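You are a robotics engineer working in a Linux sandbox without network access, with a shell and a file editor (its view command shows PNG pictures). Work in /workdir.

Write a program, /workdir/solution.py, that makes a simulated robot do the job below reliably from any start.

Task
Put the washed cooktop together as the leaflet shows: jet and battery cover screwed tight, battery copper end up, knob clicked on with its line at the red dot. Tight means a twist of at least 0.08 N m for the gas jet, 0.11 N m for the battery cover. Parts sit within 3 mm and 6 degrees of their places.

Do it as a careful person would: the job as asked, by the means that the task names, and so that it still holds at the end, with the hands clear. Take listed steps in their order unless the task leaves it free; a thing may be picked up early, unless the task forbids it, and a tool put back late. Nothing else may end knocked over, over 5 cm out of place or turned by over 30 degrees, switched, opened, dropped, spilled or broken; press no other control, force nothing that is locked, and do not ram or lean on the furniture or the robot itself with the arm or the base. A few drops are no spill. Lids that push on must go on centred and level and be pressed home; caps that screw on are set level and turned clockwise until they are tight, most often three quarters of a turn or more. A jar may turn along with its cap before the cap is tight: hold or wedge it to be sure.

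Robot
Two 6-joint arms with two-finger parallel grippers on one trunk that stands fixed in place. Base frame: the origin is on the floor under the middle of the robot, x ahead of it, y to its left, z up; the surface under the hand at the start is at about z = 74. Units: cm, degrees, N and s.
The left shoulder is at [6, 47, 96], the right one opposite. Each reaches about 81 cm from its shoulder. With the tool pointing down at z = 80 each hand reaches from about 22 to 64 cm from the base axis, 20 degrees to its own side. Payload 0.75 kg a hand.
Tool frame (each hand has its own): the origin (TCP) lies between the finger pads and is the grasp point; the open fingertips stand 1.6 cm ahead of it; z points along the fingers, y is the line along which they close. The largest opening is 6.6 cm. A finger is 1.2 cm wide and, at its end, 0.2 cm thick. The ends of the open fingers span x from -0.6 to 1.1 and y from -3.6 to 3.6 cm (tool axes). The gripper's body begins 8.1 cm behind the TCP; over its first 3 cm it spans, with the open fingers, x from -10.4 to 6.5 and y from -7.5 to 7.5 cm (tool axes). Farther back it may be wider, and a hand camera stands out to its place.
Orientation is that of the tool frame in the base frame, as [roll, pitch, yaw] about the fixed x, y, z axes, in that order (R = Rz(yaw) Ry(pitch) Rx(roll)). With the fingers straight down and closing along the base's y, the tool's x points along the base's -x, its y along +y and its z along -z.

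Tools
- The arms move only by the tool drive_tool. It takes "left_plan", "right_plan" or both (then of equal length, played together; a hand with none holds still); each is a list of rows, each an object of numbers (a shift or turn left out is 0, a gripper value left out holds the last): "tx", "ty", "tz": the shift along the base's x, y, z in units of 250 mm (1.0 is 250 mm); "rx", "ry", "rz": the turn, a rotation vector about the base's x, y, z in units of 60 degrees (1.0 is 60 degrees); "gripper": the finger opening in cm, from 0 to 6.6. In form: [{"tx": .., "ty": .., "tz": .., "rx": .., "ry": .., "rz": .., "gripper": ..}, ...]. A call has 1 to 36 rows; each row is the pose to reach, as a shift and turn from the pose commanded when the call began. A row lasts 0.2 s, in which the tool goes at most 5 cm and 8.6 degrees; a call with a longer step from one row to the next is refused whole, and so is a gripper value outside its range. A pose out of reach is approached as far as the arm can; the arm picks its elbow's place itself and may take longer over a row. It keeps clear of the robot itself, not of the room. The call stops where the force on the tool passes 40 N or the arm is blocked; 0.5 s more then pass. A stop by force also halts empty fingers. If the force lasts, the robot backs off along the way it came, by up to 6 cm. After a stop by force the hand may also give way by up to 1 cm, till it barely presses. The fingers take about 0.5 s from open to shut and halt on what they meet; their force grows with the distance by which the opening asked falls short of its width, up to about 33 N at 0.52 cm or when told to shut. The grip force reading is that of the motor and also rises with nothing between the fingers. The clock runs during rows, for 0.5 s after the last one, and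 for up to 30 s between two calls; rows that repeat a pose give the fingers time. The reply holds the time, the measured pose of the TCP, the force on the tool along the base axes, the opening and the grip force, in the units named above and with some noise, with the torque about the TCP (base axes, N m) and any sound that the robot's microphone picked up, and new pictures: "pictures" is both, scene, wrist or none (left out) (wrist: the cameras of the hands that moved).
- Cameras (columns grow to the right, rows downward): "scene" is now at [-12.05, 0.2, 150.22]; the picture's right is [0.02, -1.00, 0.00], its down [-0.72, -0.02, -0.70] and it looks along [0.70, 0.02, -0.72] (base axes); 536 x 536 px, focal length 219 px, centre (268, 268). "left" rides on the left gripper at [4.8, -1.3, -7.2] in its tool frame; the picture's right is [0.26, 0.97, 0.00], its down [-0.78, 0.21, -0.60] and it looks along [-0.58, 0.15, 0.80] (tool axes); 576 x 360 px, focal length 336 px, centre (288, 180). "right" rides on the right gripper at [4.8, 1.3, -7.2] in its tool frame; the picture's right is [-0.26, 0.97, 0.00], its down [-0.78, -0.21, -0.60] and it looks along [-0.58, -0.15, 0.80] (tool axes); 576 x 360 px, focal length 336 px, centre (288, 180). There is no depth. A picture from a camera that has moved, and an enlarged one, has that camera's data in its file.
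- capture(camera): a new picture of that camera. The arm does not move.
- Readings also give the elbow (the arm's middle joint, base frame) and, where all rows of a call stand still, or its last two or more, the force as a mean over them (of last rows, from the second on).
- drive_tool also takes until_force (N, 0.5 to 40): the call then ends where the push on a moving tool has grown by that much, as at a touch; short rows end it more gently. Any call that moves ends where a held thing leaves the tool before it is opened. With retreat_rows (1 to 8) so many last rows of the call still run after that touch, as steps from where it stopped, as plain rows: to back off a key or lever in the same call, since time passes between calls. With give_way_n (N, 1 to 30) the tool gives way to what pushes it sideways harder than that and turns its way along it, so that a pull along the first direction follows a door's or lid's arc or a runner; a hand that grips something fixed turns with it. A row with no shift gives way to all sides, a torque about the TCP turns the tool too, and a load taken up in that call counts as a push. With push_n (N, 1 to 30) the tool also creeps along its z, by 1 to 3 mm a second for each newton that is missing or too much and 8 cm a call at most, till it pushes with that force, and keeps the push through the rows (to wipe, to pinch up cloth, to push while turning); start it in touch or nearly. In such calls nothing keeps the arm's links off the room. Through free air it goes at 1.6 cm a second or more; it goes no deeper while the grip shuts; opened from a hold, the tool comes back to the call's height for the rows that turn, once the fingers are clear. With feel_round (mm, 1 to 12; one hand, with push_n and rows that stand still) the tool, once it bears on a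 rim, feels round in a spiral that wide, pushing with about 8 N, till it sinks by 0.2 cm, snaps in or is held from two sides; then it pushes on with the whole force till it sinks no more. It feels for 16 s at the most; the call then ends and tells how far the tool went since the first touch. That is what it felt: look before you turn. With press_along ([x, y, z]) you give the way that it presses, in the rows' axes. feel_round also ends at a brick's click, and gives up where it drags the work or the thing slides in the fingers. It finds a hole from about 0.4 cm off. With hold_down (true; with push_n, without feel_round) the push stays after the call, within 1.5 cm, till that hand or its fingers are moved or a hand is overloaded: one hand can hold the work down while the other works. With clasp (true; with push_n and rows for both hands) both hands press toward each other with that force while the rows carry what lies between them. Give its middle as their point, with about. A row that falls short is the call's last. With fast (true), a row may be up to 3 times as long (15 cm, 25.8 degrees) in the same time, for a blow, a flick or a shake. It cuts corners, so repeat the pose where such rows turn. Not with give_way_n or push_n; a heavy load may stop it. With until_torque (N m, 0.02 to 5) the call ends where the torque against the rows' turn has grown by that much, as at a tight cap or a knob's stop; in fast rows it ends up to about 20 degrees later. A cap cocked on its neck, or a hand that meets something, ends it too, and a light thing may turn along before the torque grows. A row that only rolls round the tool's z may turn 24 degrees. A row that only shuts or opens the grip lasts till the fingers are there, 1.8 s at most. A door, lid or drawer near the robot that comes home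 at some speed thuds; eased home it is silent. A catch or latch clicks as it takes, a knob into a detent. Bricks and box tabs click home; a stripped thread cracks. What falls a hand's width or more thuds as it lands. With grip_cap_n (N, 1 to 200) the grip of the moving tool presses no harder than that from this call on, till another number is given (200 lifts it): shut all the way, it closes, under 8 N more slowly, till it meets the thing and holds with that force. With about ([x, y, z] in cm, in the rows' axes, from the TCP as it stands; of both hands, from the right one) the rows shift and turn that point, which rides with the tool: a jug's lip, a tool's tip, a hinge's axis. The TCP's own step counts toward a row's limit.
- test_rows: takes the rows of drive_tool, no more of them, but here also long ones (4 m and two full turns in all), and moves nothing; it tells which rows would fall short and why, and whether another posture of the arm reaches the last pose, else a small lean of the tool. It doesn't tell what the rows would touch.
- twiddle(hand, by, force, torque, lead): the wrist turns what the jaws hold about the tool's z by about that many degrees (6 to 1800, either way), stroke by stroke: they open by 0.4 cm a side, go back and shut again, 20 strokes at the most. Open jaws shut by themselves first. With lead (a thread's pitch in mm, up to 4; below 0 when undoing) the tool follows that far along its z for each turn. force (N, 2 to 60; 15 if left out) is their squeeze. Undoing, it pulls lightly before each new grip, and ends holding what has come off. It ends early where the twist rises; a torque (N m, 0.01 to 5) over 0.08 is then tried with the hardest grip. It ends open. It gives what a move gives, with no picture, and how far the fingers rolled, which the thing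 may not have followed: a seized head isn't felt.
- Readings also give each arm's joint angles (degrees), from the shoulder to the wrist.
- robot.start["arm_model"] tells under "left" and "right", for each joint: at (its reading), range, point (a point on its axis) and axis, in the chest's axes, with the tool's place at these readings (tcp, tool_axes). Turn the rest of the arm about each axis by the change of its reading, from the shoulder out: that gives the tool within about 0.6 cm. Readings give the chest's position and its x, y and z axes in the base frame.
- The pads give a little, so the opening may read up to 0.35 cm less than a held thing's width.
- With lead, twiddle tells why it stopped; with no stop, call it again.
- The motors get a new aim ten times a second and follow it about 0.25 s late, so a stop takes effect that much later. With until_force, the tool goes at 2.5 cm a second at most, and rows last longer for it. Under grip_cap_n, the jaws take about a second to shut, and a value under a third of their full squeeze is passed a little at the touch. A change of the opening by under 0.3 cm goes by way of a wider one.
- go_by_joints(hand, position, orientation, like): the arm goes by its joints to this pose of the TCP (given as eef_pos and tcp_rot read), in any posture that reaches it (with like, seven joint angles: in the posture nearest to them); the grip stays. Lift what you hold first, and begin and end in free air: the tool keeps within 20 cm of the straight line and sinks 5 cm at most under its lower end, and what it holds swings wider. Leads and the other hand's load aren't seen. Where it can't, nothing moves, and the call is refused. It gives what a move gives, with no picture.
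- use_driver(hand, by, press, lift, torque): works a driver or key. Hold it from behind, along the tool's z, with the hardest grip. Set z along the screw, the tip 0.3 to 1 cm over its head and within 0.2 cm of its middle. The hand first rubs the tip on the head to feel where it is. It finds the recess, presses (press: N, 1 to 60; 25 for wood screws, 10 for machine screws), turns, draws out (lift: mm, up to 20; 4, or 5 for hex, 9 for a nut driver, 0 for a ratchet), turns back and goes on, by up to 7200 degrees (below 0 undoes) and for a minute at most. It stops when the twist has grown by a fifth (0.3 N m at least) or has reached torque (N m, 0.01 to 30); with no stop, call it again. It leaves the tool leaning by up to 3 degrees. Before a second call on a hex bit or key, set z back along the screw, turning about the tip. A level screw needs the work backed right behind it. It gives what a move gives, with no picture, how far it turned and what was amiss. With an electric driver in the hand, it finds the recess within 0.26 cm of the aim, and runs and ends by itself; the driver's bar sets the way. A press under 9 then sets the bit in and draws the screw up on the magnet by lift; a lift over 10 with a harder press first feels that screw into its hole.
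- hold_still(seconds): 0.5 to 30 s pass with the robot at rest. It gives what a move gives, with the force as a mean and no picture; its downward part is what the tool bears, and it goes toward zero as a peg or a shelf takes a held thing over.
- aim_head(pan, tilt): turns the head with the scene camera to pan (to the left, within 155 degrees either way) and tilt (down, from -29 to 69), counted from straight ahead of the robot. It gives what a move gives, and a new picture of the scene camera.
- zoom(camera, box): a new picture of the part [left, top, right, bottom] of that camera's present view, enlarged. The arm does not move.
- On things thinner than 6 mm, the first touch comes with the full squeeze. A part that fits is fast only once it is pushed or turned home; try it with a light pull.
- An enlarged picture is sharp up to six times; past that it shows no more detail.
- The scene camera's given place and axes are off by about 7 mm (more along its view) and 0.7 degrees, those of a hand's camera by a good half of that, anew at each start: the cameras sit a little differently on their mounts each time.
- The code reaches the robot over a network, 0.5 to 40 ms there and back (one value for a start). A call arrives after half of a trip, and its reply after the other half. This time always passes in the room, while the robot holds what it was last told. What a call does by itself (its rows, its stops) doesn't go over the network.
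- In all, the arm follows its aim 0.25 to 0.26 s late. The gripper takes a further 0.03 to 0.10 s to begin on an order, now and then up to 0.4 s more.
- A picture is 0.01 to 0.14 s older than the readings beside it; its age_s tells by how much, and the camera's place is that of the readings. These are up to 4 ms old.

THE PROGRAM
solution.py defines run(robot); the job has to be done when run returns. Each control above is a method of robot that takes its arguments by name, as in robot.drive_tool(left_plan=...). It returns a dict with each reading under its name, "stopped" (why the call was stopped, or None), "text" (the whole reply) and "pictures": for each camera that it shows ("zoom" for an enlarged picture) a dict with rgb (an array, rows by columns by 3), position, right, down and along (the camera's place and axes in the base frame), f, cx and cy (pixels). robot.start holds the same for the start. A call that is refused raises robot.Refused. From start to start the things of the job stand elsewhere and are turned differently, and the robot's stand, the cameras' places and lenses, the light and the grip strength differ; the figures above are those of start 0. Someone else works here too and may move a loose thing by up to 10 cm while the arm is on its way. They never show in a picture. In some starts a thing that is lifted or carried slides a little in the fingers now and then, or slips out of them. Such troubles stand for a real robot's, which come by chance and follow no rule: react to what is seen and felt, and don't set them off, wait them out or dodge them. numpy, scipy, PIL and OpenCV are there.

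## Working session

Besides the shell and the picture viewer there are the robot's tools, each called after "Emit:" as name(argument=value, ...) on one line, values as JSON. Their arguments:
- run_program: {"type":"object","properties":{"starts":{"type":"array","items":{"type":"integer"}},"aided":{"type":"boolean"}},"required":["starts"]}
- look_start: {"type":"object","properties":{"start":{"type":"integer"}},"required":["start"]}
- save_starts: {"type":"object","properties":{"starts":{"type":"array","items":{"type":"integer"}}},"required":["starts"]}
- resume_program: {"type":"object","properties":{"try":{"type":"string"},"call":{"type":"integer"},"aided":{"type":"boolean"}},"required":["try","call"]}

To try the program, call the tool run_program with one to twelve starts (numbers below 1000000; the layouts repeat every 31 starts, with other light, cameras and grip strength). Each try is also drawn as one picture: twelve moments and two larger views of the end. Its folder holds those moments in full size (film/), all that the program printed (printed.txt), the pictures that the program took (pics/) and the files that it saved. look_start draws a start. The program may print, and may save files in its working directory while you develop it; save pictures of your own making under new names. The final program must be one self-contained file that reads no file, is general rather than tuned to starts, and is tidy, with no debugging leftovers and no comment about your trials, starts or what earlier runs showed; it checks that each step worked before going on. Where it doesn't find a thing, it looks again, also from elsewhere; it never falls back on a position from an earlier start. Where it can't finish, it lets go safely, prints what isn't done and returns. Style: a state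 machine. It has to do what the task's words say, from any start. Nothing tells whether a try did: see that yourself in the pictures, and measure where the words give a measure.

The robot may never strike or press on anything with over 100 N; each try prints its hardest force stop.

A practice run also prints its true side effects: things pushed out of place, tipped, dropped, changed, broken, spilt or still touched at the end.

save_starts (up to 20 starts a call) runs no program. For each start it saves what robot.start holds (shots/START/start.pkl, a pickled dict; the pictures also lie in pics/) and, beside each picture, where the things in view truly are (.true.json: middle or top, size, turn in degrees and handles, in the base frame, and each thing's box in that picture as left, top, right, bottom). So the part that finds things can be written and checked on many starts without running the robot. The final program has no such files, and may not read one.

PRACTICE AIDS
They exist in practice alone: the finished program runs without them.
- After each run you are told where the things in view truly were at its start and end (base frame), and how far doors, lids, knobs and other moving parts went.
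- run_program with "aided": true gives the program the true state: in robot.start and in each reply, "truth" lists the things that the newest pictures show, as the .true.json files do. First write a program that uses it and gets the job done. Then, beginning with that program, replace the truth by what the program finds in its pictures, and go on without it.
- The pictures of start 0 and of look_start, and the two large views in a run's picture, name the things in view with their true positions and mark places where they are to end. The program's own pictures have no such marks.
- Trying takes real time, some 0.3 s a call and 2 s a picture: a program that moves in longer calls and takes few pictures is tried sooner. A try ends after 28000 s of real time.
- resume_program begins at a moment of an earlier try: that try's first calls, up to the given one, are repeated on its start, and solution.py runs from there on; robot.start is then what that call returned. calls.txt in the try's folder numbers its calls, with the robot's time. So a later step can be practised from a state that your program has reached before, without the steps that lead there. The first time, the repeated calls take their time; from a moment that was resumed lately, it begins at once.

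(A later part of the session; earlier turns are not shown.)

```bash
cd /workdir && cat dev/data.py | head -30; ls runs | head -20
```

```text
exec(open('/workdir/dev/lib.py').read())
RUNS={int(f.split('start')[1].split('/')[0]):f for f in sorted(glob.glob('/workdir/runs/01[12]_*/log.pkl'))}
NAMES={'gas jet':JET,'drip guard':GUARD,'burner cup':CUP,'flame ring':RING,'burner crown':CROWN,'burner cap':CAP,'pan support finger':SUPPORT,'igniter battery':BATTERY,'gas knob':KNOB,'battery cover':COVER}
def load(n):
    L=pickle.load(open(RUNS[n],'rb'))
    class F: start=L['start']; Refused=RuntimeError
    rig=Rig(F); L['rig']=rig
    for a in rig.arms: a.zeros,a.mount,a.footing=L['cal_state'][a.side]
    L.setdefault('truth',L['start']['truth'])
    v=View(L['head'][1],given_place(L['head'][1])); f=line_up(v,Thing(COOKTOP,L['W']),[],2.5,[1,1,1,1,1,1])
    L['H']=L['W']@inverse(f.pose)@v.place
    L['hv']=[View(p,L['H']) for p in L['head']]
    L['w']={}; L['w']=whites(L)
    for v in L['hv']: v.steel=L['w']['scene']
    return L
def handview(L,p):
    rig=L['rig']; rig.reply.update(p['reply']); a=getattr(rig,p['side']); return View(p,a.tool@a.mount,L['w'].get(a.side)),a
def plate_colour(v,W,others):
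    P=apply(W,corners(np.linspace(-17,10,14),np.linspace(-11,11,12),[0.02])); P=P[v.shows(P)]; P=P[~hidden(v.eye,P,others)]
    return v.read(v.smooth,v.project(P))
def whites(L):
    w={'scene':np.median(plate_colour(L['hv'][1],L['W'],[]),0)}
    for s in('left','right'):
        C=[]
        for p in L['cal']:
            if p['side']==s: v,a=handview(L,p); C.append(np.median(plate_colour(v,L['W'],a.fingers()),0))
        w[s]=np.median(C,0); w[s+'_all']=np.array(C)
    return w
def truth_things(L):
    out=[]
020_start0
020_start7
021_start7
022_start0
022_start1
022_start4
022_start7
023_start1
023_start10
023_start13
023_start2
023_start26
023_start3
023_start30
023_start5
024_start101
024_start102
024_start104
024_start105
024_start107
```

Emit:
run_program(starts=[0,3,7,11,5,12,16,21], aided=true)

```text
start 0: the program ran to its end; ended at 1499 s after 804 calls; force stops 0; side effects: none; picture: runs/027_start0/film.png
truly, at the start (base frame, cm): single-burner cooktop middle [43.1, -1.6, 78.3], turned -91.0 degrees; drip guard middle [45.6, 34.5, 75.2], turned -90.0 degrees; burner cup middle [30.0, 16.5, 76.3], turned 104.0 degrees; flame ring middle [40.2, 21.4, 75.1], turned 156.0 degrees; burner crown middle [27.9, 26.6, 75.9], turned -22.0 degrees; burner cap middle [47.6, -25.3, 75.4], turned -48.0 degrees; pan support finger middle [29.1, -25.1, 78.6], turned -90.0 degrees; pan support finger middle [35.1, -25.2, 78.6], turned -90.0 degrees; pan support finger middle [41.1, -25.2, 78.6], turned -90.0 degrees; pan support finger middle [29.1, -38.1, 78.6], turned -90.0 degrees; pan support finger middle [35.1, -38.1, 78.6], turned -90.0 degrees; igniter battery middle [39.6, -44.3, 76.9], turned -166.0 degrees; gas jet middle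 [45.4, -43.9, 75.4], turned 144.0 degrees; battery cover middle [48.9, 48.2, 75.3], turned -178.0 degrees; gas knob middle [48.3, -33.1, 75.8], turned -31.0 degrees; cream parts tray middle [39.6, -32.0, 75.7], turned -90.0 degrees
truly, at the end (base frame, cm): single-burner cooktop middle [43.1, -1.6, 78.3], turned -91.0 degrees; drip guard middle [45.6, 34.5, 75.2], turned -90.0 degrees; burner cup middle [30.0, 16.5, 76.3], turned 104.0 degrees; flame ring middle [40.2, 21.4, 75.1], turned 156.0 degrees; burner crown middle [27.9, 26.6, 75.9], turned -22.0 degrees; burner cap middle [48.4, -24.8, 75.4], turned -46.0 degrees; pan support finger middle [52.6, -1.7, 84.9], turned -1.0 degrees; pan support finger middle [47.9, 4.9, 84.9], turned 71.0 degrees; pan support finger middle [41.2, -53.6, 74.5], turned -92.0 degrees; pan support finger middle [40.1, 2.5, 84.9], turned 143.0 degrees; pan support finger middle [47.7, -8.3, 85.0], turned -73.0 degrees; igniter battery middle [39.7, -44.2, 76.9], turned -166.0 degrees; gas jet middle [45.5, -43.8, 75.4], turned 144.0 degrees; battery cover middle [48.9, 48.2, 75.3], turned -178.0 degrees; gas knob middle [48.4, -33.0, 75.8], turned -31.0 degrees; cream parts tray middle [39.7, -31.9, 75.7], turned -90.0 degrees
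subset 0 A
pick: test drop
pick: test drop
pick: test drop
pick: the right arm was stopped: stopped in row 11 (right hand): the held thing left the tool; the commanded pose is now the measured one
pick: test drop
pick: test drop
gave up pan support 4
Not done: gas jet, drip guard, burner cup, flame ring, burner crown, burner cap, battery, knob, battery cover

start 3: the program ran to its end; ended at 3120 s after 1069 calls; force stops 1, the hardest at 40 N; side effects: none; picture: runs/027_start3/film.png
truly, at the start (base frame, cm): single-burner cooktop middle [52.7, -1.2, 78.3], turned -88.0 degrees; drip guard middle [55.1, 35.9, 75.2], turned -32.0 degrees; burner cup middle [34.9, 50.7, 75.9], turned -103.0 degrees; flame ring middle [39.2, 28.5, 75.1], turned 59.0 degrees; burner crown middle [48.3, 16.4, 75.9], turned 98.0 degrees; burner cap middle [72.7, -32.1, 74.9], turned 104.0 degrees; pan support finger middle [39.1, -25.1, 78.6], turned -90.0 degrees; pan support finger middle [45.1, -25.1, 78.6], turned -90.0 degrees; pan support finger middle [51.1, -25.1, 78.6], turned -90.0 degrees; pan support finger middle [39.1, -38.1, 78.6], turned -90.0 degrees; pan support finger middle [45.1, -38.1, 78.6], turned -90.0 degrees; igniter battery middle [61.0, -52.2, 76.5], turned 58.0 degrees; gas jet middle [62.6, -43.8, 75.4], turned 59.0 degrees; battery cover middle [38.1, 20.1, 75.7], turned 34.0 degrees; gas knob middle [60.5, -37.4, 75.8], turned 53.0 degrees; cream parts tray middle [49.6, -32.0, 75.7], turned -90.0 degrees
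truly, at the end (base frame, cm): single-burner cooktop middle [52.7, -1.2, 78.3], turned -88.0 degrees; drip guard middle [55.1, 35.9, 75.2], turned -32.0 degrees; burner cup middle [34.9, 50.7, 75.9], turned -103.0 degrees; flame ring middle [39.2, 28.5, 75.1], turned 58.0 degrees; burner crown middle [48.3, 16.4, 75.9], turned 98.0 degrees; burner cap middle [72.7, -32.1, 74.9], turned 104.0 degrees; pan support finger middle [57.3, 5.5, 84.9], turned 74.0 degrees; pan support finger middle [47.6, -13.0, 78.8], turned -85.0 degrees; pan support finger middle [57.6, -7.7, 84.9], turned -70.0 degrees; pan support finger middle [49.5, 2.8, 85.0], turned 146.0 degrees; pan support finger middle [62.2, -1.0, 84.9], turned 2.0 degrees; igniter battery middle [61.0, -52.2, 76.5], turned 58.0 degrees; gas jet middle [62.6, -43.8, 75.4], turned 59.0 degrees; battery cover middle [38.1, 20.1, 75.7], turned 34.0 degrees; gas knob middle [60.5, -37.4, 75.8], turned 53.0 degrees; cream parts tray middle [49.7, -32.0, 75.7], turned -90.0 degrees
subset 3 A
pick: test drop
carry: the left arm was stopped: stopped in row 4 (left hand): the held thing left the tool; the commanded pose is now the measured one
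choose: the left arm was stopped: stopped in row 3 (left hand): the force on the tool passed its limit at 40 N (the readings are from after the stop); the commanded pose is now the measured one
pick: test drop
pick: test drop
pick: test drop
choose: the pan support 4 is not to be seen
choose: the pan support 4 is not to be seen
choose: the pan support 4 is not to be seen
choose: the pan support 4 is not to be seen
choose: the pan support 4 is not to be seen
choose: the pan support 4 is not to be seen
choose: the pan support 4 is not to be seen
choose: the pan support 4 is not to be seen
choose: the pan support 4 is not where it was
gave up pan support 4
Not done: gas jet, drip guard, burner cup, flame ring, burner crown, burner cap, battery, knob, battery cover

start 7: the program ran to its end; ended at 1101 s after 570 calls; force stops 0; side effects: none; picture: runs/027_start7/film.png
truly, at the start (base frame, cm): single-burner cooktop middle [50.1, -1.2, 78.3], turned -90.0 degrees; drip guard middle [55.6, 34.5, 75.2], turned -90.0 degrees; burner cup middle [49.4, 21.9, 76.3], turned -120.0 degrees; flame ring middle [58.2, 21.6, 75.1], turned 14.0 degrees; burner crown middle [43.8, 34.3, 75.9], turned 44.0 degrees; burner cap middle [69.6, -45.6, 74.9], turned 40.0 degrees; pan support finger middle [39.1, -25.1, 78.6], turned -90.0 degrees; pan support finger middle [45.1, -25.1, 78.6], turned -90.0 degrees; pan support finger middle [51.1, -25.1, 78.6], turned -90.0 degrees; pan support finger middle [39.1, -38.1, 78.6], turned -90.0 degrees; pan support finger middle [45.1, -38.1, 78.6], turned -90.0 degrees; igniter battery middle [50.8, -37.2, 76.9], turned -147.0 degrees; gas jet middle [56.1, -45.0, 75.4], turned 41.0 degrees; battery cover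 middle [35.6, 26.1, 75.7], turned -20.0 degrees; gas knob middle [56.6, -32.5, 75.8], turned 109.0 degrees; cream parts tray middle [49.6, -32.0, 75.7], turned -90.0 degrees
truly, at the end (base frame, cm): single-burner cooktop middle [50.1, -1.2, 78.3], turned -90.0 degrees; drip guard middle [55.6, 34.5, 75.2], turned -90.0 degrees; burner cup middle [49.4, 21.9, 76.3], turned -120.0 degrees; flame ring middle [58.2, 21.6, 75.1], turned 14.0 degrees; burner crown middle [43.8, 34.3, 75.9], turned 44.0 degrees; burner cap middle [69.6, -45.6, 74.9], turned 40.0 degrees; pan support finger middle [54.9, -7.8, 84.9], turned -72.0 degrees; pan support finger middle [47.0, -5.3, 84.9], turned -144.0 degrees; pan support finger middle [47.0, 2.9, 84.9], turned 144.0 degrees; pan support finger middle [59.7, -1.2, 84.9], turned 0.0 degrees; pan support finger middle [54.8, 5.5, 84.9], turned 72.0 degrees; igniter battery middle [50.8, -37.2, 76.9], turned -147.0 degrees; battery cover middle [35.6, 26.1, 75.7], turned -20.0 degrees; gas knob middle [56.6, -32.5, 75.8], turned 109.0 degrees; cream parts tray middle [49.6, -32.0, 75.7], turned -90.0 degrees; cream parts tray middle [49.6, 29.0, 74.8], turned -90.0 degrees
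subset 7 A
pick: test drop
pick: test drop
pick: test drop
align: the pan support 5 has shifted in the hand
insert: the pan support 5 does not go in
pick: test drop
pick: test drop

start 11: the program ran to its end; ended at 1271 s after 619 calls; force stops 0; side effects: none; picture: runs/027_start11/film.png
truly, at the start (base frame, cm): single-burner cooktop middle [45.5, -6.1, 78.3], turned -91.0 degrees; drip guard middle [56.0, 33.2, 75.2], turned -15.0 degrees; burner cup middle [40.0, 37.3, 76.3], turned 121.0 degrees; flame ring middle [49.6, 16.7, 75.1], turned 157.0 degrees; burner crown middle [37.1, 23.0, 75.9], turned -74.0 degrees; burner cap middle [61.6, -23.4, 75.8], turned 46.0 degrees; pan support finger middle [36.8, -32.6, 78.6], turned -85.0 degrees; pan support finger middle [42.8, -32.0, 78.6], turned -85.0 degrees; pan support finger middle [48.7, -31.5, 78.6], turned -85.0 degrees; pan support finger middle [37.9, -45.5, 78.6], turned -85.0 degrees; pan support finger middle [43.9, -45.0, 78.6], turned -85.0 degrees; gas jet middle [52.4, -48.8, 75.4], turned 29.0 degrees; battery cover middle [33.0, 29.5, 75.7], turned 170.0 degrees; gas knob middle [60.9, -40.4, 75.8], turned -19.0 degrees; cream parts tray middle [47.9, -38.5, 75.7], turned -85.0 degrees; cream parts tray middle [46.7, 27.6, 74.8], turned -99.0 degrees
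truly, at the end (base frame, cm): single-burner cooktop middle [45.5, -6.1, 78.3], turned -91.0 degrees; drip guard middle [56.0, 33.2, 75.2], turned -15.0 degrees; burner cup middle [40.0, 37.3, 76.3], turned 121.0 degrees; flame ring middle [49.6, 16.7, 75.1], turned 157.0 degrees; burner crown middle [37.1, 23.0, 75.9], turned -74.0 degrees; burner cap middle [61.5, -23.4, 75.8], turned 46.0 degrees; pan support finger middle [42.3, -10.2, 84.9], turned -145.0 degrees; pan support finger middle [50.1, -12.9, 84.9], turned -73.0 degrees; pan support finger middle [42.5, -2.0, 84.9], turned 143.0 degrees; pan support finger middle [55.0, -6.3, 84.9], turned -1.0 degrees; pan support finger middle [50.3, 0.4, 84.9], turned 71.0 degrees; igniter battery middle [47.0, -49.2, 76.9], turned -52.0 degrees; gas jet middle [52.3, -48.9, 75.4], turned 29.0 degrees; battery cover middle [33.0, 29.5, 75.7], turned 170.0 degrees; gas knob middle [60.8, -40.5, 75.8], turned -19.0 degrees; cream parts tray middle [47.7, -38.6, 75.7], turned -85.0 degrees
subset 11 A
pick: test drop
pick: test drop
pick: test drop
pick: test drop
pick: test drop

start 5: the program ran to its end; ended at 919 s after 511 calls; force stops 0; side effects: none; picture: runs/027_start5/film.png
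truly, at the start (base frame, cm): single-burner cooktop middle [52.8, -2.0, 78.3], turned -90.0 degrees; drip guard middle [55.0, 34.9, 75.2], turned -92.0 degrees; burner cup middle [40.9, 18.3, 76.3], turned 92.0 degrees; flame ring middle [51.1, 21.2, 75.1], turned 142.0 degrees; burner crown middle [42.8, 34.0, 75.9], turned -20.0 degrees; burner cap middle [70.5, -28.8, 74.9], turned -57.0 degrees; pan support finger middle [39.1, -25.1, 78.6], turned -90.0 degrees; pan support finger middle [45.1, -25.1, 78.6], turned -90.0 degrees; pan support finger middle [51.1, -25.1, 78.6], turned -90.0 degrees; pan support finger middle [39.1, -38.1, 78.6], turned -90.0 degrees; pan support finger middle [45.1, -38.1, 78.6], turned -90.0 degrees; igniter battery middle [38.1, -50.5, 76.5], turned -60.0 degrees; gas jet middle [56.0, -54.1, 75.0], turned 117.0 degrees; battery cover middle [36.5, 40.6, 75.7], turned -9.0 degrees; gas knob middle [58.1, -34.3, 75.8], turned 154.0 degrees; cream parts tray middle [49.6, -32.0, 75.7], turned -90.0 degrees
truly, at the end (base frame, cm): single-burner cooktop middle [52.8, -2.0, 78.3], turned -90.0 degrees; drip guard middle [55.0, 34.9, 75.2], turned -92.0 degrees; burner cup middle [40.9, 18.3, 76.3], turned 92.0 degrees; flame ring middle [51.1, 21.2, 75.1], turned 142.0 degrees; burner crown middle [42.8, 34.0, 75.9], turned -20.0 degrees; burner cap middle [70.5, -28.8, 74.9], turned -57.0 degrees; pan support finger middle [39.1, -25.1, 78.6], turned -90.0 degrees; pan support finger middle [45.1, -25.1, 78.6], turned -90.0 degrees; pan support finger middle [51.1, -25.1, 78.6], turned -90.0 degrees; pan support finger middle [39.1, -38.1, 78.6], turned -90.0 degrees; pan support finger middle [45.1, -38.1, 78.6], turned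 -90.0 degrees; gas jet middle [56.0, -54.1, 75.0], turned 117.0 degrees; battery cover middle [41.1, 5.3, 82.2], turned 68.0 degrees; gas knob middle [41.3, -8.7, 82.2], turned -90.0 degrees; cream parts tray middle [49.6, -32.0, 75.7], turned -90.0 degrees; cream parts tray middle [48.8, 29.5, 74.8], turned -92.0 degrees
subset 5 B
pick: test drop
pick: test drop
pick: test drop
pick: test drop
pick: test drop
pick: test drop

start 12: the program ran to its end; ended at 925 s after 491 calls; force stops 0; side effects: none; picture: runs/027_start12/film.png
truly, at the start (base frame, cm): single-burner cooktop middle [41.7, -2.0, 78.3], turned -91.0 degrees; drip guard middle [47.2, 35.3, 75.2], turned -84.0 degrees; burner cup middle [30.7, 21.1, 76.3], turned -165.0 degrees; flame ring middle [43.2, 22.8, 75.1], turned -94.0 degrees; burner crown middle [29.2, 28.9, 75.9], turned -129.0 degrees; burner cap middle [39.1, -51.0, 74.9], turned 38.0 degrees; pan support finger middle [29.1, -25.1, 78.6], turned -90.0 degrees; pan support finger middle [35.1, -25.1, 78.6], turned -90.0 degrees; pan support finger middle [41.1, -25.1, 78.6], turned -90.0 degrees; pan support finger middle [29.1, -38.1, 78.6], turned -90.0 degrees; pan support finger middle [35.1, -38.1, 78.6], turned -90.0 degrees; igniter battery middle [44.4, -40.6, 76.9], turned -126.0 degrees; battery cover middle [36.3, 32.1, 75.7], turned -163.0 degrees; gas knob middle [46.8, -30.7, 75.8], turned -112.0 degrees; cream parts tray middle [39.6, -32.0, 75.7], turned -90.0 degrees
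truly, at the end (base frame, cm): single-burner cooktop middle [41.7, -1.6, 78.3], turned -92.0 degrees; drip guard middle [47.2, 35.3, 75.2], turned -84.0 degrees; burner cup middle [30.7, 21.1, 76.3], turned -165.0 degrees; flame ring middle [43.2, 22.8, 75.1], turned -94.0 degrees; burner crown middle [29.2, 28.9, 75.9], turned -129.0 degrees; burner cap middle [39.1, -51.0, 74.9], turned 38.0 degrees; pan support finger middle [29.1, -25.1, 78.6], turned -90.0 degrees; pan support finger middle [35.1, -25.1, 78.6], turned -90.0 degrees; pan support finger middle [41.1, -25.1, 78.6], turned -90.0 degrees; pan support finger middle [29.1, -38.1, 78.6], turned -90.0 degrees; pan support finger middle [35.1, -38.1, 78.6], turned -90.0 degrees; gas jet middle [53.8, -51.5, 75.0], turned 62.0 degrees; battery cover middle [30.3, 6.0, 82.2], turned -174.0 degrees; gas knob middle [30.1, -8.0, 82.2], turned -91.0 degrees; cream parts tray middle [39.6, -32.0, 75.7], turned -90.0 degrees; cream parts tray middle [41.4, 31.0, 74.8], turned -84.0 degrees
subset 12 B
pick: test drop
pick: test drop
pick: test drop
pick: test drop
pick: test drop
pick: test drop

start 16: the program ran to its end; ended at 1520 s after 849 calls; force stops 0; side effects: gr cap is still touched; picture: runs/027_start16/film.png
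truly, at the start (base frame, cm): single-burner cooktop middle [52.1, -1.5, 78.3], turned -90.0 degrees; drip guard middle [48.8, 35.1, 75.2], turned 90.0 degrees; burner cup middle [44.6, 22.4, 76.3], turned 5.0 degrees; flame ring middle [61.8, 23.8, 75.1], turned -72.0 degrees; burner crown middle [50.1, 48.4, 75.5], turned 7.0 degrees; burner cap middle [63.3, -25.8, 75.3], turned 88.0 degrees; pan support finger middle [39.1, -25.1, 78.6], turned -90.0 degrees; pan support finger middle [45.1, -25.1, 78.6], turned -90.0 degrees; pan support finger middle [51.1, -25.1, 78.6], turned -90.0 degrees; pan support finger middle [39.1, -38.1, 78.6], turned -90.0 degrees; pan support finger middle [45.1, -38.1, 78.6], turned -90.0 degrees; igniter battery middle [48.9, -41.7, 76.9], turned 85.0 degrees; battery cover middle [35.2, 47.1, 75.3], turned 86.0 degrees; gas knob middle [56.4, -31.5, 75.8], turned -29.0 degrees; cream parts tray middle [49.6, -32.0, 75.7], turned -90.0 degrees; cream parts tray middle [49.6, 29.0, 74.8], turned -90.0 degrees
truly, at the end (base frame, cm): single-burner cooktop middle [52.0, -1.5, 78.3], turned -90.0 degrees; drip guard middle [54.4, -1.5, 81.6], turned -22.0 degrees; burner cup middle [54.4, -1.5, 82.7], turned 42.0 degrees; flame ring middle [54.4, -1.5, 84.7], turned -63.0 degrees; burner crown middle [59.0, 62.7, 75.6], turned -130.0 degrees; burner cap middle [62.6, -24.1, 84.4], turned 73.0 degrees; pan support finger middle [38.0, -25.1, 78.6], turned -89.0 degrees; pan support finger middle [44.0, -25.0, 78.6], turned -89.0 degrees; pan support finger middle [50.0, -24.9, 78.6], turned -89.0 degrees; pan support finger middle [38.2, -38.1, 78.6], turned -89.0 degrees; pan support finger middle [44.2, -38.0, 78.6],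 turned -89.0 degrees; battery cover middle [35.2, 47.1, 75.3], turned 86.0 degrees; gas knob middle [55.4, -31.2, 75.8], turned -29.0 degrees; cream parts tray middle [48.6, -31.8, 75.7], turned -89.0 degrees; cooktop leaflet middle [86.0, -6.7, 87.3], turned -110.0 degrees; cream parts tray middle [49.6, 29.0, 74.8], turned -90.0 degrees
subset 16 C
pick: test drop
pick: test drop
pick: test drop
pick: test drop
pick: test drop
choose: the burner crown is not to be seen
choose: the burner crown is not to be seen
choose: the burner crown is not to be seen
choose: the burner crown is not to be seen
choose: the burner crown is not to be seen
choose: the burner crown is not to be seen
choose: the burner crown is not to be seen
choose: the burner crown is not to be seen
gave up burner crown
pick: test drop
put_down: there is no place to put the burner cap down
put_down: there is no place to put the burner cap down
put_down: there is no place to put the burner cap down
put_down: there is no place to put the burner cap down
put_down: there is no place to put the burner cap down
put_down: there is no place to put the burner cap down
Not done: burner cap, pan support 1, pan support 2, pan support 5, pan support 3, pan support 4, battery, knob, battery cover

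start 21: the program ran to its end; ended at 1187 s after 677 calls; force stops 0; side effects: none; picture: runs/027_start21/film.png
truly, at the start (base frame, cm): single-burner cooktop middle [42.1, -1.5, 78.3], turned -90.0 degrees; drip guard middle [51.1, 36.9, 75.2], turned -162.0 degrees; burner cup middle [38.7, 22.2, 76.3], turned -77.0 degrees; flame ring middle [54.1, 19.9, 75.1], turned 81.0 degrees; burner crown middle [29.8, 21.5, 75.9], turned 103.0 degrees; burner cap middle [49.2, -51.4, 74.9], turned 88.0 degrees; pan support finger middle [29.1, -25.1, 78.6], turned -90.0 degrees; pan support finger middle [35.1, -25.1, 78.6], turned -90.0 degrees; pan support finger middle [41.1, -25.1, 78.6], turned -90.0 degrees; pan support finger middle [29.1, -38.1, 78.6], turned -90.0 degrees; pan support finger middle [35.1, -38.1, 78.6], turned -90.0 degrees; igniter battery middle [39.4, -45.3, 76.9], turned 30.0 degrees; gas jet middle [69.1, -40.8, 75.0], turned 134.0 degrees; battery cover middle [29.6, 33.0, 75.7], turned 126.0 degrees; gas knob middle [52.9, -36.9, 75.8], turned -38.0 degrees; cream parts tray middle [39.6, -32.0, 75.7], turned -90.0 degrees
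truly, at the end (base frame, cm): single-burner cooktop middle [42.0, -1.7, 78.3], turned -91.0 degrees; drip guard middle [44.4, -1.8, 81.6], turned 86.0 degrees; burner cup middle [44.5, -1.7, 82.7], turned -54.0 degrees; flame ring middle [44.5, -1.7, 84.7], turned -19.0 degrees; burner crown middle [44.5, -1.7, 85.3], turned -165.0 degrees; burner cap middle [44.5, -1.8, 87.0], turned 13.0 degrees; pan support finger middle [29.1, -25.1, 78.6], turned -90.0 degrees; pan support finger middle [35.1, -25.1, 78.6], turned -90.0 degrees; pan support finger middle [41.1, -25.1, 78.6], turned -90.0 degrees; pan support finger middle [29.1, -38.1, 78.6], turned -90.0 degrees; pan support finger middle [35.1, -38.1, 78.6], turned -90.0 degrees; igniter battery middle [39.4, -45.3, 76.9], turned 30.0 degrees; battery cover middle [29.6, 32.9, 75.7], turned 126.0 degrees; gas knob middle [52.9, -36.9, 75.8], turned -38.0 degrees; cream parts tray middle [39.6, -32.0, 75.7], turned -90.0 degrees; cream parts tray middle [42.7, 31.4, 74.8], turned -96.0 degrees
subset 21 C
pick: test drop
pick: test drop
pick: test drop
pick: test drop
pick: test drop
pick: test drop
```

```bash
cd /workdir; grep -v "push\|reg \|search\|settle" runs/027_start0/trace.txt | awk '/CHOOSE pan support 4/{f=1} f' | cut -c1-200 | head -90
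```

```text
 980.2 CHOOSE pan support 4
 993.5      hunt support [ 43.41 -23.04  76.6 ] 2 -> 0.67 [ 42.7  -23.19  76.6 ] 79.92 cpu 2.45
 993.5   snap o037_closer_support.jpg score 0.63 moved [-0.29 -0.03  0.47 -5.49 12.62  1.49] at [ 42.7  -23.19  76.6 ] tilt 79.91
 993.5   cpu 8.85
 993.5 PICK pan support 4 q2=82 right str0 pinch0 lean25 az-89 cost0.4
1013.3   snap o038_pick_support.jpg score 0.6 moved [-0.05 -0.09  0.    0.77 -0.07  0.  ] at [ 42.66 -23.26  76.66] tilt 79.14
1023.0   advance left 0.05 dt 8.5
1024.2   grip right 0 -> 0.94 33.4 
1028.5 DROP pan support 4 [1.08 2.66 1.5 ]
1029.6   grip right 2.6 -> 2.63 0.0 
1030.8   grip right 0 -> 0.0 23.8 
1030.8 TROUBLE test drop
1030.8 RECOVER pan support 4
1030.8 SURVEY pan support 4
1035.6   sought ['support'] () got [] cpu 2.8
1051.1      hunt support [ 43.77 -26.16  75.4 ] 6 -> 0.68 [ 42.49 -27.33  74.82] 90.78 cpu 4.17
1063.4   snap o039_closer_support.jpg score 0.61 moved [-0.03 -0.04 -0.04  1.06  0.63  0.26] at [ 42.45 -27.36  74.86] tilt 90.4
1063.4   TRUTH [('burner cap', [48.4, -24.8, 75.4], 25), ('pan support fi', [41.8, -27.9, 74.9], 90)]
1063.4   found [('guard', [45.0, 35.1, 75.3], 0), ('cap', [48.6, -24.1, 75.4], 26), ('jet', [46.5, -43.1, 75.4], 0), ('knob', [49.2, -32.3, 75.8], 0), ('crown', [27.5, 26.9, 75.9], 0), ('cup', [29.8, 
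1063.4   cpu 11.41
1063.4 CHOOSE pan support 4
1073.0   snap o040_closer_support.jpg score 0.62 moved [-0.05 -0.03 -0.03  0.41  0.39 -0.05] at [ 42.4  -27.39  74.86] tilt 90.35
1073.0 PICK pan support 4 q2=108 right str0 pinch9 lean0 az167 cost1.5
1081.4   snap o041_pick_support.jpg score 0.65 moved [-0.04 -0.02  0.    0.13 -0.16  0.13] at [ 42.34 -27.41  74.88] tilt 90.15
1090.0   advance left -0.0 dt 8.6
1093.1   grip right 0 -> 1.51 33.0 
1095.8 CARRY pan support 4
1095.8 PUT_DOWN pan support 4
1104.2   snap o042_put_down_support.jpg score 0.7 moved [-0.01  0.06  0.19  0.45  2.71 -0.18] at [ 42.32 -52.84  77.51] tilt 92.82
1113.2   advance left 0.12 dt 7.5
1115.1   grip right 2.66 -> 2.63 0.0 
1117.0 CHOOSE pan support 4
1123.6   snap o043_closer_support.jpg score 0.66 moved [ 0.05  0.   -0.04 -0.22  2.15  0.02] at [ 42.44 -53.09  74.43] tilt 90.37
1123.6 PICK pan support 4 q2=120 right str0 pinch9 lean0 az-125 cost1.4
1136.0   snap o044_pick_support.jpg score 0.6 moved [ 0.01 -0.02 -0.   -0.07  0.33  0.39] at [ 42.43 -53.09  74.4 ] tilt 90.7
1144.7   advance left -0.02 dt 8.7
1147.8   grip right 0 -> 1.51 33.3 
1150.5 CARRY pan support 4
1150.5 PUT_DOWN pan support 4
1154.0   snap o045_put_down_support.jpg score 0.7 moved [0.07 0.04 0.18 0.76 2.15 0.1 ] at [ 42.58 -52.9   77.41] tilt 91.95
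1164.1   advance left 0.06 dt 8.6
1166.2   grip right 2.66 -> 2.63 0.1 
1168.1 CHOOSE pan support 4
1174.7   snap o046_closer_support.jpg score 0.65 moved [-0.05 -0.01 -0.01 -0.07  1.92 -0.27] at [ 42.47 -53.09  74.41] tilt 90.26
1174.7   cpu 9.37
1174.7 PICK pan support 4 q2=120 right str0 pinch9 lean0 az-122 cost1.5
1189.1   snap o047_pick_support.jpg score 0.61 moved [-0.06 -0.04  0.   -0.07 -0.19  0.46] at [ 42.39 -53.09  74.43] tilt 90.07
1199.7   advance left -0.06 dt 8.5
1203.7   grip right 0 -> 1.51 33.2 
1206.5 CARRY pan support 4
1206.5 PUT_DOWN pan support 4
1210.3   snap o048_put_down_support.jpg score 0.67 moved [0.2  0.04 0.2  0.68 2.33 0.1 ] at [ 42.52 -52.91  77.5 ] tilt 92.45
1220.4   advance left 0.06 dt 7.6
1222.5   grip right 2.66 -> 2.63 0.2 
1224.4 CHOOSE pan support 4
1234.1   snap o049_closer_support.jpg score 0.66 moved [-0.03 -0.03 -0.01 -0.03  1.68 -0.06] at [ 42.39 -53.09  74.42] tilt 90.2
1234.1   cpu 9.53
1234.1 PICK pan support 4 q2=120 right str0 pinch9 lean0 az-122 cost1.5
1248.6   snap o050_pick_support.jpg score 0.6 moved [-0.05 -0.01  0.   -0.07 -0.18  0.39] at [ 42.32 -53.08  74.43] tilt 90.02
1259.2   advance left -0.06 dt 9.5
1262.2   grip right 0 -> 1.51 32.7 
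1265.0 CARRY pan support 4
1265.0 PUT_DOWN pan support 4
1268.6   snap o051_put_down_support.jpg score 0.65 moved [0.18 0.02 0.1  0.49 2.17 0.33] at [ 42.43 -52.89  77.33] tilt 92.37
1277.7   advance left 0.06 dt 6.6
1279.8   grip right 2.66 -> 2.63 0.1 
1281.8 CHOOSE pan support 4
1288.4   snap o052_closer_support.jpg score 0.66 moved [-0.14 -0.   -0.01 -0.15  1.7  -0.09] at [ 42.26 -53.    74.42] tilt 90.26
1288.4   cpu 9.22
1288.4 PICK pan support 4 q2=121 right str0 pinch9 lean0 az-125 cost1.5
1302.7   snap o053_pick_support.jpg score 0.62 moved [-0.03 -0.04  0.01 -0.08 -0.3   0.45] at [ 42.21 -53.01  74.44] tilt 89.97
1311.4   advance left -0.0 dt 7.6
1313.5   grip right 0 -> 1.51 33.1 
1316.2 CARRY pan support 4
1316.2 PUT_DOWN pan support 4
1319.9   snap o054_put_down_support.jpg score 0.68 moved [ 0.13  0.05  0.12  1.15  3.01 -0.38] at [ 42.4  -53.03  77.24] tilt 93.33
1329.7   advance left 0.06 dt 7.6
1331.8   grip right 2.66 -> 2.63 0.2 
1333.8 CHOOSE pan support 4
1340.5   snap o055_closer_support.jpg score 0.66 moved [-0.03 -0.    0.01  0.15  1.95  0.13] at [ 42.35 -53.05  74.42] tilt 90.36
1340.5   cpu 11.01
1340.5 PICK pan support 4 q2=120 right str0 pinch9 lean0 az-124 cost1.4
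1356.6   snap o056_pick_support.jpg score 0.59 moved [-0.01 -0.05  0.   -0.06  0.28  0.44] at [ 42.32 -53.07  74.4 ] tilt 90.64
1367.2   advance left -0.17 dt 9.5
1370.2   grip right 0 -> 1.51 33.4 
1373.0 CARRY pan support 4
1373.0 PUT_DOWN pan support 4
1376.7   snap o057_put_down_support.jpg score 0.65 moved [ 0.02  0.03  0.18 -2.06  2.23 -0.56] at [ 42.19 -53.02  77.16] tilt 92.63
1385.7   advance left 0.05 dt 7.7
1387.8   grip right 2.66 -> 2.63 0.1 
```

```bash
cd /workdir && grep -v "push\|reg \|search\|settle" runs/027_start16/trace.txt | awk '/CHOOSE burner crown/{f=1} f' | cut -c1-220 | awk 'NR<32 || /burner cap/{g=g+(/CHOOSE burner cap/)} NR<32 || g' | head -80
```

```text
1009.5 CHOOSE burner crown
1024.0   snap o029_closer_crown.jpg score 0.58 moved [ 0.06  0.04  0.05  0.58 -0.53 -0.  ] at [50.17 48.29 75.55] tilt 0.79
1024.0 PICK burner crown q2=84 left str0 pinch0 lean41 az-97 cost0.5
1031.2   snap o030_pick_crown.jpg score 0.67 moved [-0.03  0.02  0.01 -0.23  0.29  0.  ] at [50.14 48.32 75.56] tilt 0.43
1039.8   advance left 0.01 dt 8.6
1041.0   grip left 0 -> 3.24 30.2 
1044.6 DROP burner crown [ 0.53 -2.68  1.97]
1045.8   grip left 5.0 -> 5.04 0.0 
1046.9   grip left 0 -> 0.0 21.0 
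1046.9 TROUBLE test drop
1046.9 RECOVER burner crown
1046.9 SURVEY burner crown
1051.8   sought ['crown'] () got [] cpu 0.46
1059.7   sought ['crown'] () got [] cpu 0.12
1063.6   sought ['crown'] () got [] cpu 0.12
1066.2   sought ['crown'] () got [] cpu 0.11
1069.8   sought ['crown'] () got [] cpu 0.19
1072.6   sought ['crown'] () got [] cpu 0.11
1075.3   sought ['crown'] () got [] cpu 0.11
1078.5   sought ['crown'] () got [] cpu 0.1
1081.0   sought ['crown'] () got [] cpu 0.11
1081.0   TRUTH [('burner crown', [59.0, 62.7, 75.6], 83), ('burner cap', [63.3, -25.8, 75.3], 5)]
1081.0   found [('support', [39.2, -25.2, 78.6], 0), ('support', [45.2, -25.2, 78.6], 0), ('support', [51.2, -25.2, 78.6], 0), ('support', [39.2, -38.2, 78.6], 0), ('support', [45.2, -38.2, 78.6], 0), ('cap', [63.5, -25.
1081.0 CHOOSE burner crown
1081.0 TROUBLE the burner crown is not to be seen
1081.0 RECOVER burner crown
1081.0 SURVEY burner crown
1089.8   sought ['crown', 'battery'] () got [] cpu 1.26
1099.8   sought ['crown', 'battery'] () got [] cpu 0.3
1103.9   sought ['crown', 'battery'] () got [] cpu 0.29
1106.7   sought ['crown', 'battery'] () got ['battery'] cpu 0.48
1380.4 CHOOSE burner cap
1391.5   snap o031_closer_cap.jpg score 0.69 moved [ 0.09 -0.02 -0.02  0.6  -3.44  0.02] at [ 63.5  -25.92  75.28] tilt 4.99
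1391.5 PICK burner cap q2=67 right str0 pinch0 lean32 az61 cost1.1
1399.1   snap o032_pick_cap.jpg score 0.7 moved [ 0.01 -0.   -0.03  0.13  0.09  0.01] at [ 63.52 -25.92  75.25] tilt 4.91
1412.5   advance left 0.0 dt 13.4
1419.7   grip right 0 -> 3.6 30.0 
1423.4 DROP burner cap [0.3  1.6  2.81]
1424.5   grip right 5.4 -> 5.4 0.1 
1425.9   grip right 0 -> 0.0 23.7 
1425.9 TROUBLE test drop
1425.9 RECOVER burner cap
1425.9 SURVEY burner cap
1430.7   sought ['cap', 'battery', 'knob'] () got ['cap', 'knob', 'battery'] cpu 21.24
1430.7   TRUTH [('burner crown', [59.0, 62.7, 75.6], 83), ('burner cap', [62.5, -23.9, 75.4], 25)]
1430.7   found [('cover', [35.3, 47.0, 75.3], 0), ('support', [38.1, -25.2, 78.6], 0), ('support', [44.1, -25.1, 78.6], 0), ('support', [50.1, -25.0, 78.6], 0), ('support', [38.3, -38.2, 78.6], 0), ('support', [44.3, -38
1430.7   cpu 24.92
1430.7 CHOOSE burner cap
1464.8   snap o033_closer_cap.jpg score 0.69 moved [ 0.05 -0.13 -0.08 -2.74  0.46 -1.05] at [ 62.63 -24.06  75.35] tilt 24.59
1464.8   cpu 12.29
1464.8 PICK burner cap q2=63 right str0 pinch0 lean18 az27 cost0.3
1482.3   snap o034_pick_cap.jpg score 0.7 moved [ 0.01  0.01 -0.02 -0.02 -0.1  -0.03] at [ 62.63 -24.05  75.33] tilt 24.67
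1491.0   advance left 0.05 dt 7.5
1494.0   grip right 0 -> 3.64 29.6 
1496.1 CARRY burner cap
1496.1 PUT_DOWN burner cap
1496.1 TROUBLE there is no place to put the burner cap down
1496.1 RECOVER burner cap
1501.1 CARRY burner cap
1501.1 PUT_DOWN burner cap
1501.1 TROUBLE there is no place to put the burner cap down
1501.1 RECOVER burner cap
1505.9 PUT_DOWN burner cap
1505.9 TROUBLE there is no place to put the burner cap down
1505.9 RECOVER burner cap
1510.2 CARRY burner cap
1510.2 PUT_DOWN burner cap
1510.2 TROUBLE there is no place to put the burner cap down
1510.2 RECOVER burner cap
1515.1 PUT_DOWN burner cap
1515.1 TROUBLE there is no place to put the burner cap down
1515.1 RECOVER burner cap
1519.6 PUT_DOWN burner cap
1519.6 TROUBLE there is no place to put the burner cap down
```

```bash
cd /workdir && grep -v "push\|reg \|search\|settle" runs/027_start3/trace.txt | cut -c1-220 | awk 'NR<62'; echo ......;  grep -v "push\|reg \|search\|settle" runs/027_start3/trace.txt | cut -c1-220 | awk '/DROP pan support 4|DROP pan support 3/{f=1} f' | grep -n "hunt\|closer\|TRUTH\|SURVEY\|DROP" | head -60
```

```text
   0.0 CALIBRATE pan support 1
 120.0   W [55.38 -0.87 80.8  -0.   -0.    1.55]
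 120.0   cpu 17.66
 120.0 SURVEY pan support 1
 120.0   sought ['jet', 'guard', 'cup', 'ring', 'crown', 'cap', 'battery', 'knob', 'cover'] () got ['guard', 'cover', 'cap', 'jet', 'crown', 'ring', 'knob', 'battery', 'cup'] cpu 24.46
 120.0   TRUTH []
 120.0   found [('support', [39.2, -24.9, 78.6], 0), ('support', [45.2, -24.8, 78.6], 0), ('support', [51.2, -24.9, 78.6], 0), ('support', [39.2, -37.9, 78.6], 0), ('support', [45.2, -37.9, 78.6], 0), ('guard', [55.2, 36
 120.0   cpu 26.74
 120.0 CHOOSE pan support 1
 159.8   snap o001_closer_support.jpg score 0.7 moved [-0.08  0.03  0.07 -0.46 -0.26 -0.18] at [ 39.14 -37.83  78.65] tilt 0.51
 159.8   cpu 30.98
 159.8 PICK pan support 1 q2=125 right str0 pinch1 lean29 az89 cost0.2
 173.8   snap o002_pick_support.jpg score 0.63 moved [-0.01 -0.03 -0.   -0.34  0.41  0.06] at [ 39.16 -37.84  78.63] tilt 0.91
 183.4   advance left -0.04 dt 7.5
 184.6   grip right 0 -> 0.96 33.1 
 188.9 DROP pan support 1 [-0.16  2.53  4.01]
 190.0   grip right 2.6 -> 2.56 0.0 
 191.2   grip right 0 -> 0.0 25.6 
 191.2 TROUBLE test drop
 191.2 RECOVER pan support 1
 191.2 SURVEY pan support 1
 195.7   sought ['support'] () got [] cpu 2.64
 210.7      hunt support [ 36.97 -31.42  75.4 ] 6 -> 0.62 [ 39.01 -33.83  75.35] 58.08 cpu 3.87
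 224.4   snap o003_closer_support.jpg score 0.62 moved [ 0.01  0.04 -0.03  0.07  0.17  0.16] at [ 39.01 -33.79  75.32] tilt 58.01
 224.4   TRUTH [('pan support fi', [38.9, -34.1, 75.3], 58)]
 224.4   found [('support', [39.2, -24.8, 78.6], 0), ('support', [45.2, -24.8, 78.6], 0), ('support', [51.2, -24.8, 78.6], 0), ('support', [45.2, -37.9, 78.6], 0), ('guard', [55.2, 36.2, 75.2], 0), ('cover', [38.2, 20.4,
 224.4   cpu 10.31
 224.4 CHOOSE pan support 1
 253.8   snap o004_closer_support.jpg score 0.62 moved [ 0.03 -0.02 -0.04 -0.14  0.1   0.16] at [ 39.03 -33.8   75.27] tilt 58.15
 253.8   cpu 24.08
 253.8 PICK pan support 1 q2=124 right str0 pinch0 lean13 az89 cost0.2
 262.4   snap o005_pick_support.jpg score 0.66 moved [-0.07  0.01 -0.01 -0.14  0.19 -0.19] at [ 38.98 -33.79  75.25] tilt 58.29
 272.1   advance left -0.08 dt 9.7
 274.2   grip right 0 -> 0.93 33.2 
 276.9 CARRY pan support 1
 276.9 HAND_OVER pan support 1
 292.8   snap o006_hand_over_support.jpg score 0.52 moved [-0.05 -0.25  0.03 -2.29  0.1   0.05] at [41.05  0.89 98.1 ] tilt 37.89
 292.8   snap o007_hand_over_support.jpg score 0.51 moved [ 0.25  3.35 -1.59 34.65 11.15 29.58] at [41.02  0.85 98.17] tilt 37.64
 315.0   advance left -0.16 dt 8.5
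 318.0   grip left 0 -> 1.73 32.9 
 319.1   grip right 2.1 -> 2.13 0.1 
 321.7 CARRY pan support 1
 338.1   STOP stopped in row 4 (left hand): the held thing left the tool; the commanded pose is now the measured one
 338.1 TROUBLE the left arm was stopped: stopped in row 4 (left hand): the held thing left the tool; the commanded pose is now the measured one
 338.1 RECOVER pan support 1
 338.1 SURVEY pan support 1
 343.5   sought ['support'] () got [] cpu 1.33
 356.0      hunt support [55.99 17.27 75.4 ] 6 -> 0.32 [57.46 20.34 77.21] 129.53 cpu 4.03
 368.2   snap o008_closer_support.jpg score 0.66 moved [ -2.34  -3.2   -5.65  11.66 -42.71  21.72] at [55.93 19.04 74.86] tilt 90.91
 368.2   TRUTH [('pan support fi', [55.9, 18.7, 74.9], 90)]
 368.2   found [('support', [39.2, -24.8, 78.6], 0), ('support', [45.2, -24.8, 78.6], 0), ('support', [51.2, -24.8, 78.6], 0), ('support', [45.2, -37.9, 78.6], 0), ('guard', [55.2, 36.2, 75.3], 0), ('cover', [38.2, 20.4,
 368.2   cpu 10.9
 368.2 CHOOSE pan support 1
 402.7   snap o009_closer_support.jpg score 0.68 moved [-0.08 -0.01  0.1  -0.51 -0.08  0.01] at [ 45.12 -37.83  78.68] tilt 0.57
 402.7   cpu 22.53
 402.7 PICK pan support 1 q2=110 right str0 pinch1 lean29 az90 cost0.2
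 413.3   snap o010_pick_support.jpg score 0.67 moved [-0.03 -0.05  0.   -0.4   0.45 -0.39] at [ 45.14 -37.85  78.66] tilt 1.15
 422.9   advance left -0.03 dt 8.5
 424.1   grip right 0 -> 0.96 33.0 
 426.8 CARRY pan support 1
 426.8 HAND_OVER pan support 1
......
1: 999.9 DROP pan support 3 [2.42 5.36 3.69]
6:1002.2 SURVEY pan support 3
8:1019.5      hunt support [ 49.5  -15.26  75.  ] 6 -> 0.4 [ 48.63 -14.65  80.86] 156.92 cpu 4.77
9:1033.1      hunt support [ 48.63 -14.65  80.86] 2 -> 0.43 [ 50.21 -14.47  79.15] 156.93 cpu 3.18
10:1033.1   snap o033_closer_support.jpg score 0.39 moved [ 1.57  0.24 -1.73  0.3  -0.29 -1.38] at [ 50.21 -14.47  79.15] tilt 156.93
11:1054.1      hunt support [ 38.1  -13.81  81.8 ] 6 -> 0.41 [ 39.38 -13.65  83.82] 107.4 cpu 5.89
12:1067.1      hunt support [ 39.38 -13.65  83.82] 2 -> 0.24 [ 42.59 -15.03  86.19] 74.37 cpu 2.45
13:1067.1   snap o034_closer_support.jpg score 0.15 moved [ 1.17  0.38 -0.06  0.09  0.15  0.96] at [ 40.55 -13.21  83.75] tilt 107.55
22:1129.5      hunt support [ 49.5  -15.26  75.  ] 6 -> 0.43 [ 50.18 -14.98  79.35] 156.77 cpu 7.47
23:1145.4      hunt support [ 50.18 -14.98  79.35] 2 -> 0.35 [ 51.81 -14.59  78.41] 99.96 cpu 4.59
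24:1145.4   snap o035_closer_support.jpg score 0.31 moved [   7.59    0.59   -7.99 -104.22  -30.8  -132.48] at [ 50.28 -13.85  77.13] tilt 88.19
25:1170.7      hunt support [ 38.1  -13.81  81.8 ] 6 -> 0.39 [ 40.39 -13.87  82.7 ] 114.51 cpu 6.38
26:1184.7      hunt support [ 40.39 -13.87  82.7 ] 2 -> 0.43 [ 42.97 -15.96  76.69] 88.24 cpu 3.41
27:1184.7   snap o036_closer_support.jpg score 0.35 moved [  1.14  -3.48  -7.71  29.99 -26.99  -3.28] at [ 42.97 -15.96  76.69] tilt 88.25
28:1200.6      hunt support [ 43.11 -15.22  75.  ] 6 -> 0.48 [ 49.72 -14.55  80.82] 156.57 cpu 6.9
29:1214.6      hunt support [ 49.72 -14.55  80.82] 2 -> 0.38 [ 51.42 -15.13  76.85] 99.28 cpu 3.84
30:1214.6   snap o037_closer_support.jpg score 0.26 moved [-0.02  0.09  0.19  0.57  0.07 -0.88] at [ 49.68 -14.48  81.  ] tilt 157.02
31:1214.6   TRUTH [('pan support fi', [47.6, -13.0, 78.8], 23), ('pan support fi', [55.9, 18.7, 74.9], 90)]
35:1240.5   snap o038_closer_support.jpg score 0.61 moved [-0.02  0.06 -0.09  0.06  0.03 -0.07] at [55.97 19.   74.83] tilt 90.36
59:1342.6 SURVEY pan support 4
61:1366.6      hunt support [ 49.5  -15.26  75.  ] 6 -> 0.46 [ 49.93 -14.77  80.07] 156.86 cpu 7.05
62:1381.9      hunt support [ 49.93 -14.77  80.07] 2 -> 0.46 [ 50.38 -13.46  76.55] 87.58 cpu 4.21
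63:1381.9   snap o043_closer_support.jpg score 0.35 moved [ 0.01  0.01  0.05 -0.81  1.24  1.95] at [ 49.88 -14.69  80.06] tilt 157.12
64:1406.4      hunt support [ 38.1  -13.81  81.8 ] 6 -> 0.42 [ 41.7  -14.11  81.52] 112.16 cpu 8.66
65:1422.9      hunt support [ 41.7  -14.11  81.52] 2 -> 0.4 [ 45.45 -14.48  76.76] 135.52 cpu 4.26
66:1422.9   snap o044_closer_support.jpg score 0.17 moved [   0.32   -1.01  -11.21   15.77 -116.14    5.18] at [ 41.07 -14.89  78.26] tilt 8.1
75:1483.4      hunt support [ 49.5  -15.26  75.  ] 6 -> 0.41 [ 50.37 -15.18  78.7 ] 157.19 cpu 8.24
76:1501.7      hunt support [ 50.37 -15.18  78.7 ] 2 -> 0.38 [ 52.91 -14.77  75.53] 97.27 cpu 4.88
77:1501.7   snap o045_closer_support.jpg score 0.28 moved [ 0.27  1.14 -0.09  0.23 -1.07 -2.91] at [ 50.67 -14.2   78.66] tilt 156.64
78:1523.5      hunt support [ 38.1  -13.81  81.8 ] 6 -> 0.4 [ 38.17 -13.28  85.53] 113.72 cpu 8.79
79:1539.2      hunt support [ 38.17 -13.28  85.53] 2 -> 0.42 [ 40.31 -16.23  80.4 ] 114.49 cpu 3.64
80:1539.2   snap o046_closer_support.jpg score 0.3 moved [  9.84  -3.82  -9.    19.41 129.24   9.5 ] at [ 40.32 -16.23  80.39] tilt 114.63
81:1556.7      hunt support [ 43.11 -15.22  75.  ] 6 -> 0.44 [ 50.11 -14.96  79.43] 156.87 cpu 8.43
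82:1572.3      hunt support [ 50.11 -14.96  79.43] 2 -> 0.32 [ 51.56 -15.58  76.43] 89.74 cpu 5.04
83:1572.3   snap o047_closer_support.jpg score 0.31 moved [ 0.07  0.08 -0.06  0.04  0.06 -0.07] at [ 50.17 -14.89  79.37] tilt 156.94
84:1572.3   TRUTH [('pan support fi', [47.6, -13.0, 78.8], 23)]
90:1572.3 SURVEY pan support 4
92:1608.8      hunt support [ 49.5  -15.26  75.  ] 6 -> 0.37 [ 45.72 -14.63  78.77] 21.42 cpu 8.35
93:1625.0      hunt support [ 45.72 -14.63  78.77] 2 -> 0.35 [ 50.2  -14.87  79.71] 156.2 cpu 5.35
94:1625.0   snap o048_closer_support.jpg score 0.31 moved [ -2.69   1.11   7.14   4.11 174.87 -33.41] at [ 50.21 -14.87  79.71] tilt 156.13
95:1651.8      hunt support [ 38.1  -13.81  81.8 ] 6 -> 0.42 [ 42.24 -14.16  81.22] 116.28 cpu 8.68
96:1667.7      hunt support [ 42.24 -14.16  81.22] 2 -> 0.45 [ 43.91 -14.22  76.28] 89.78 cpu 5.18
97:1667.7   snap o049_closer_support.jpg score 0.28 moved [  0.19  -1.93  -6.72  38.03 -26.62  -3.41] at [ 43.9  -14.22  76.28] tilt 89.7
106:1732.6      hunt support [ 49.5  -15.26  75.  ] 6 -> 0.47 [ 49.73 -14.55  80.8 ] 154.28 cpu 7.43
107:1748.3      hunt support [ 49.73 -14.55  80.8 ] 2 -> 0.33 [ 50.83 -14.35  75.47] 86.78 cpu 4.53
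108:1748.3   snap o050_closer_support.jpg score 0.28 moved [   8.21    0.22   -9.19 -101.62  -38.06 -136.37] at [ 50.24 -13.72  77.18] tilt 87.72
109:1773.6      hunt support [ 38.1  -13.81  81.8 ] 6 -> 0.41 [ 42.   -14.18  81.18] 118.66 cpu 7.54
110:1788.3      hunt support [ 42.   -14.18  81.18] 2 -> 0.4 [ 44.4  -15.75  78.52] 153.6 cpu 4.85
111:1788.3   snap o051_closer_support.jpg score 0.36 moved [  1.71  -3.87  -3.41 -93.09 -13.4  127.61] at [ 44.4  -15.75  78.52] tilt 153.56
112:1808.9      hunt support [ 43.11 -15.22  75.  ] 6 -> 0.4 [ 49.45 -14.67  80.55] 149.25 cpu 7.32
113:1823.3      hunt support [ 49.45 -14.67  80.55] 2 -> 0.36 [ 51.42 -15.06  76.67] 98.46 cpu 4.04
114:1823.3   snap o052_closer_support.jpg score 0.23 moved [   5.25   -2.6    -9.26  -87.6  -134.25  -15.22] at [ 49.34 -14.52  77.94] tilt 13.76
115:1823.3   TRUTH [('pan support fi', [47.6, -13.0, 78.8], 23)]
121:1823.3 SURVEY pan support 4
123:1854.9      hunt support [ 49.5  -15.26  75.  ] 6 -> 0.41 [ 50.25 -14.82  79.9 ] 159.33 cpu 7.76
124:1870.9      hunt support [ 50.25 -14.82  79.9 ] 2 -> 0.43 [ 49.89 -13.45  76.96] 81.01 cpu 4.66
125:1870.9   snap o053_closer_support.jpg score 0.33 moved [-0.05  0.07  0.03 -1.23  0.64  2.33] at [ 50.19 -14.71  79.92] tilt 158.64
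126:1896.3      hunt support [ 38.1  -13.81  81.8 ] 6 -> 0.4 [ 44.17 -14.46  79.73] 13.88 cpu 9.28
127:1913.5      hunt support [ 44.17 -14.46  79.73] 2 -> 0.43 [ 45.13 -11.87  73.26] 78.48 cpu 5.26
128:1913.5   snap o054_closer_support.jpg score 0.3 moved [ -5.53  -0.29  -0.78   7.88  87.47 -14.1 ] at [ 45.03 -15.62  77.09] tilt 90.12
```

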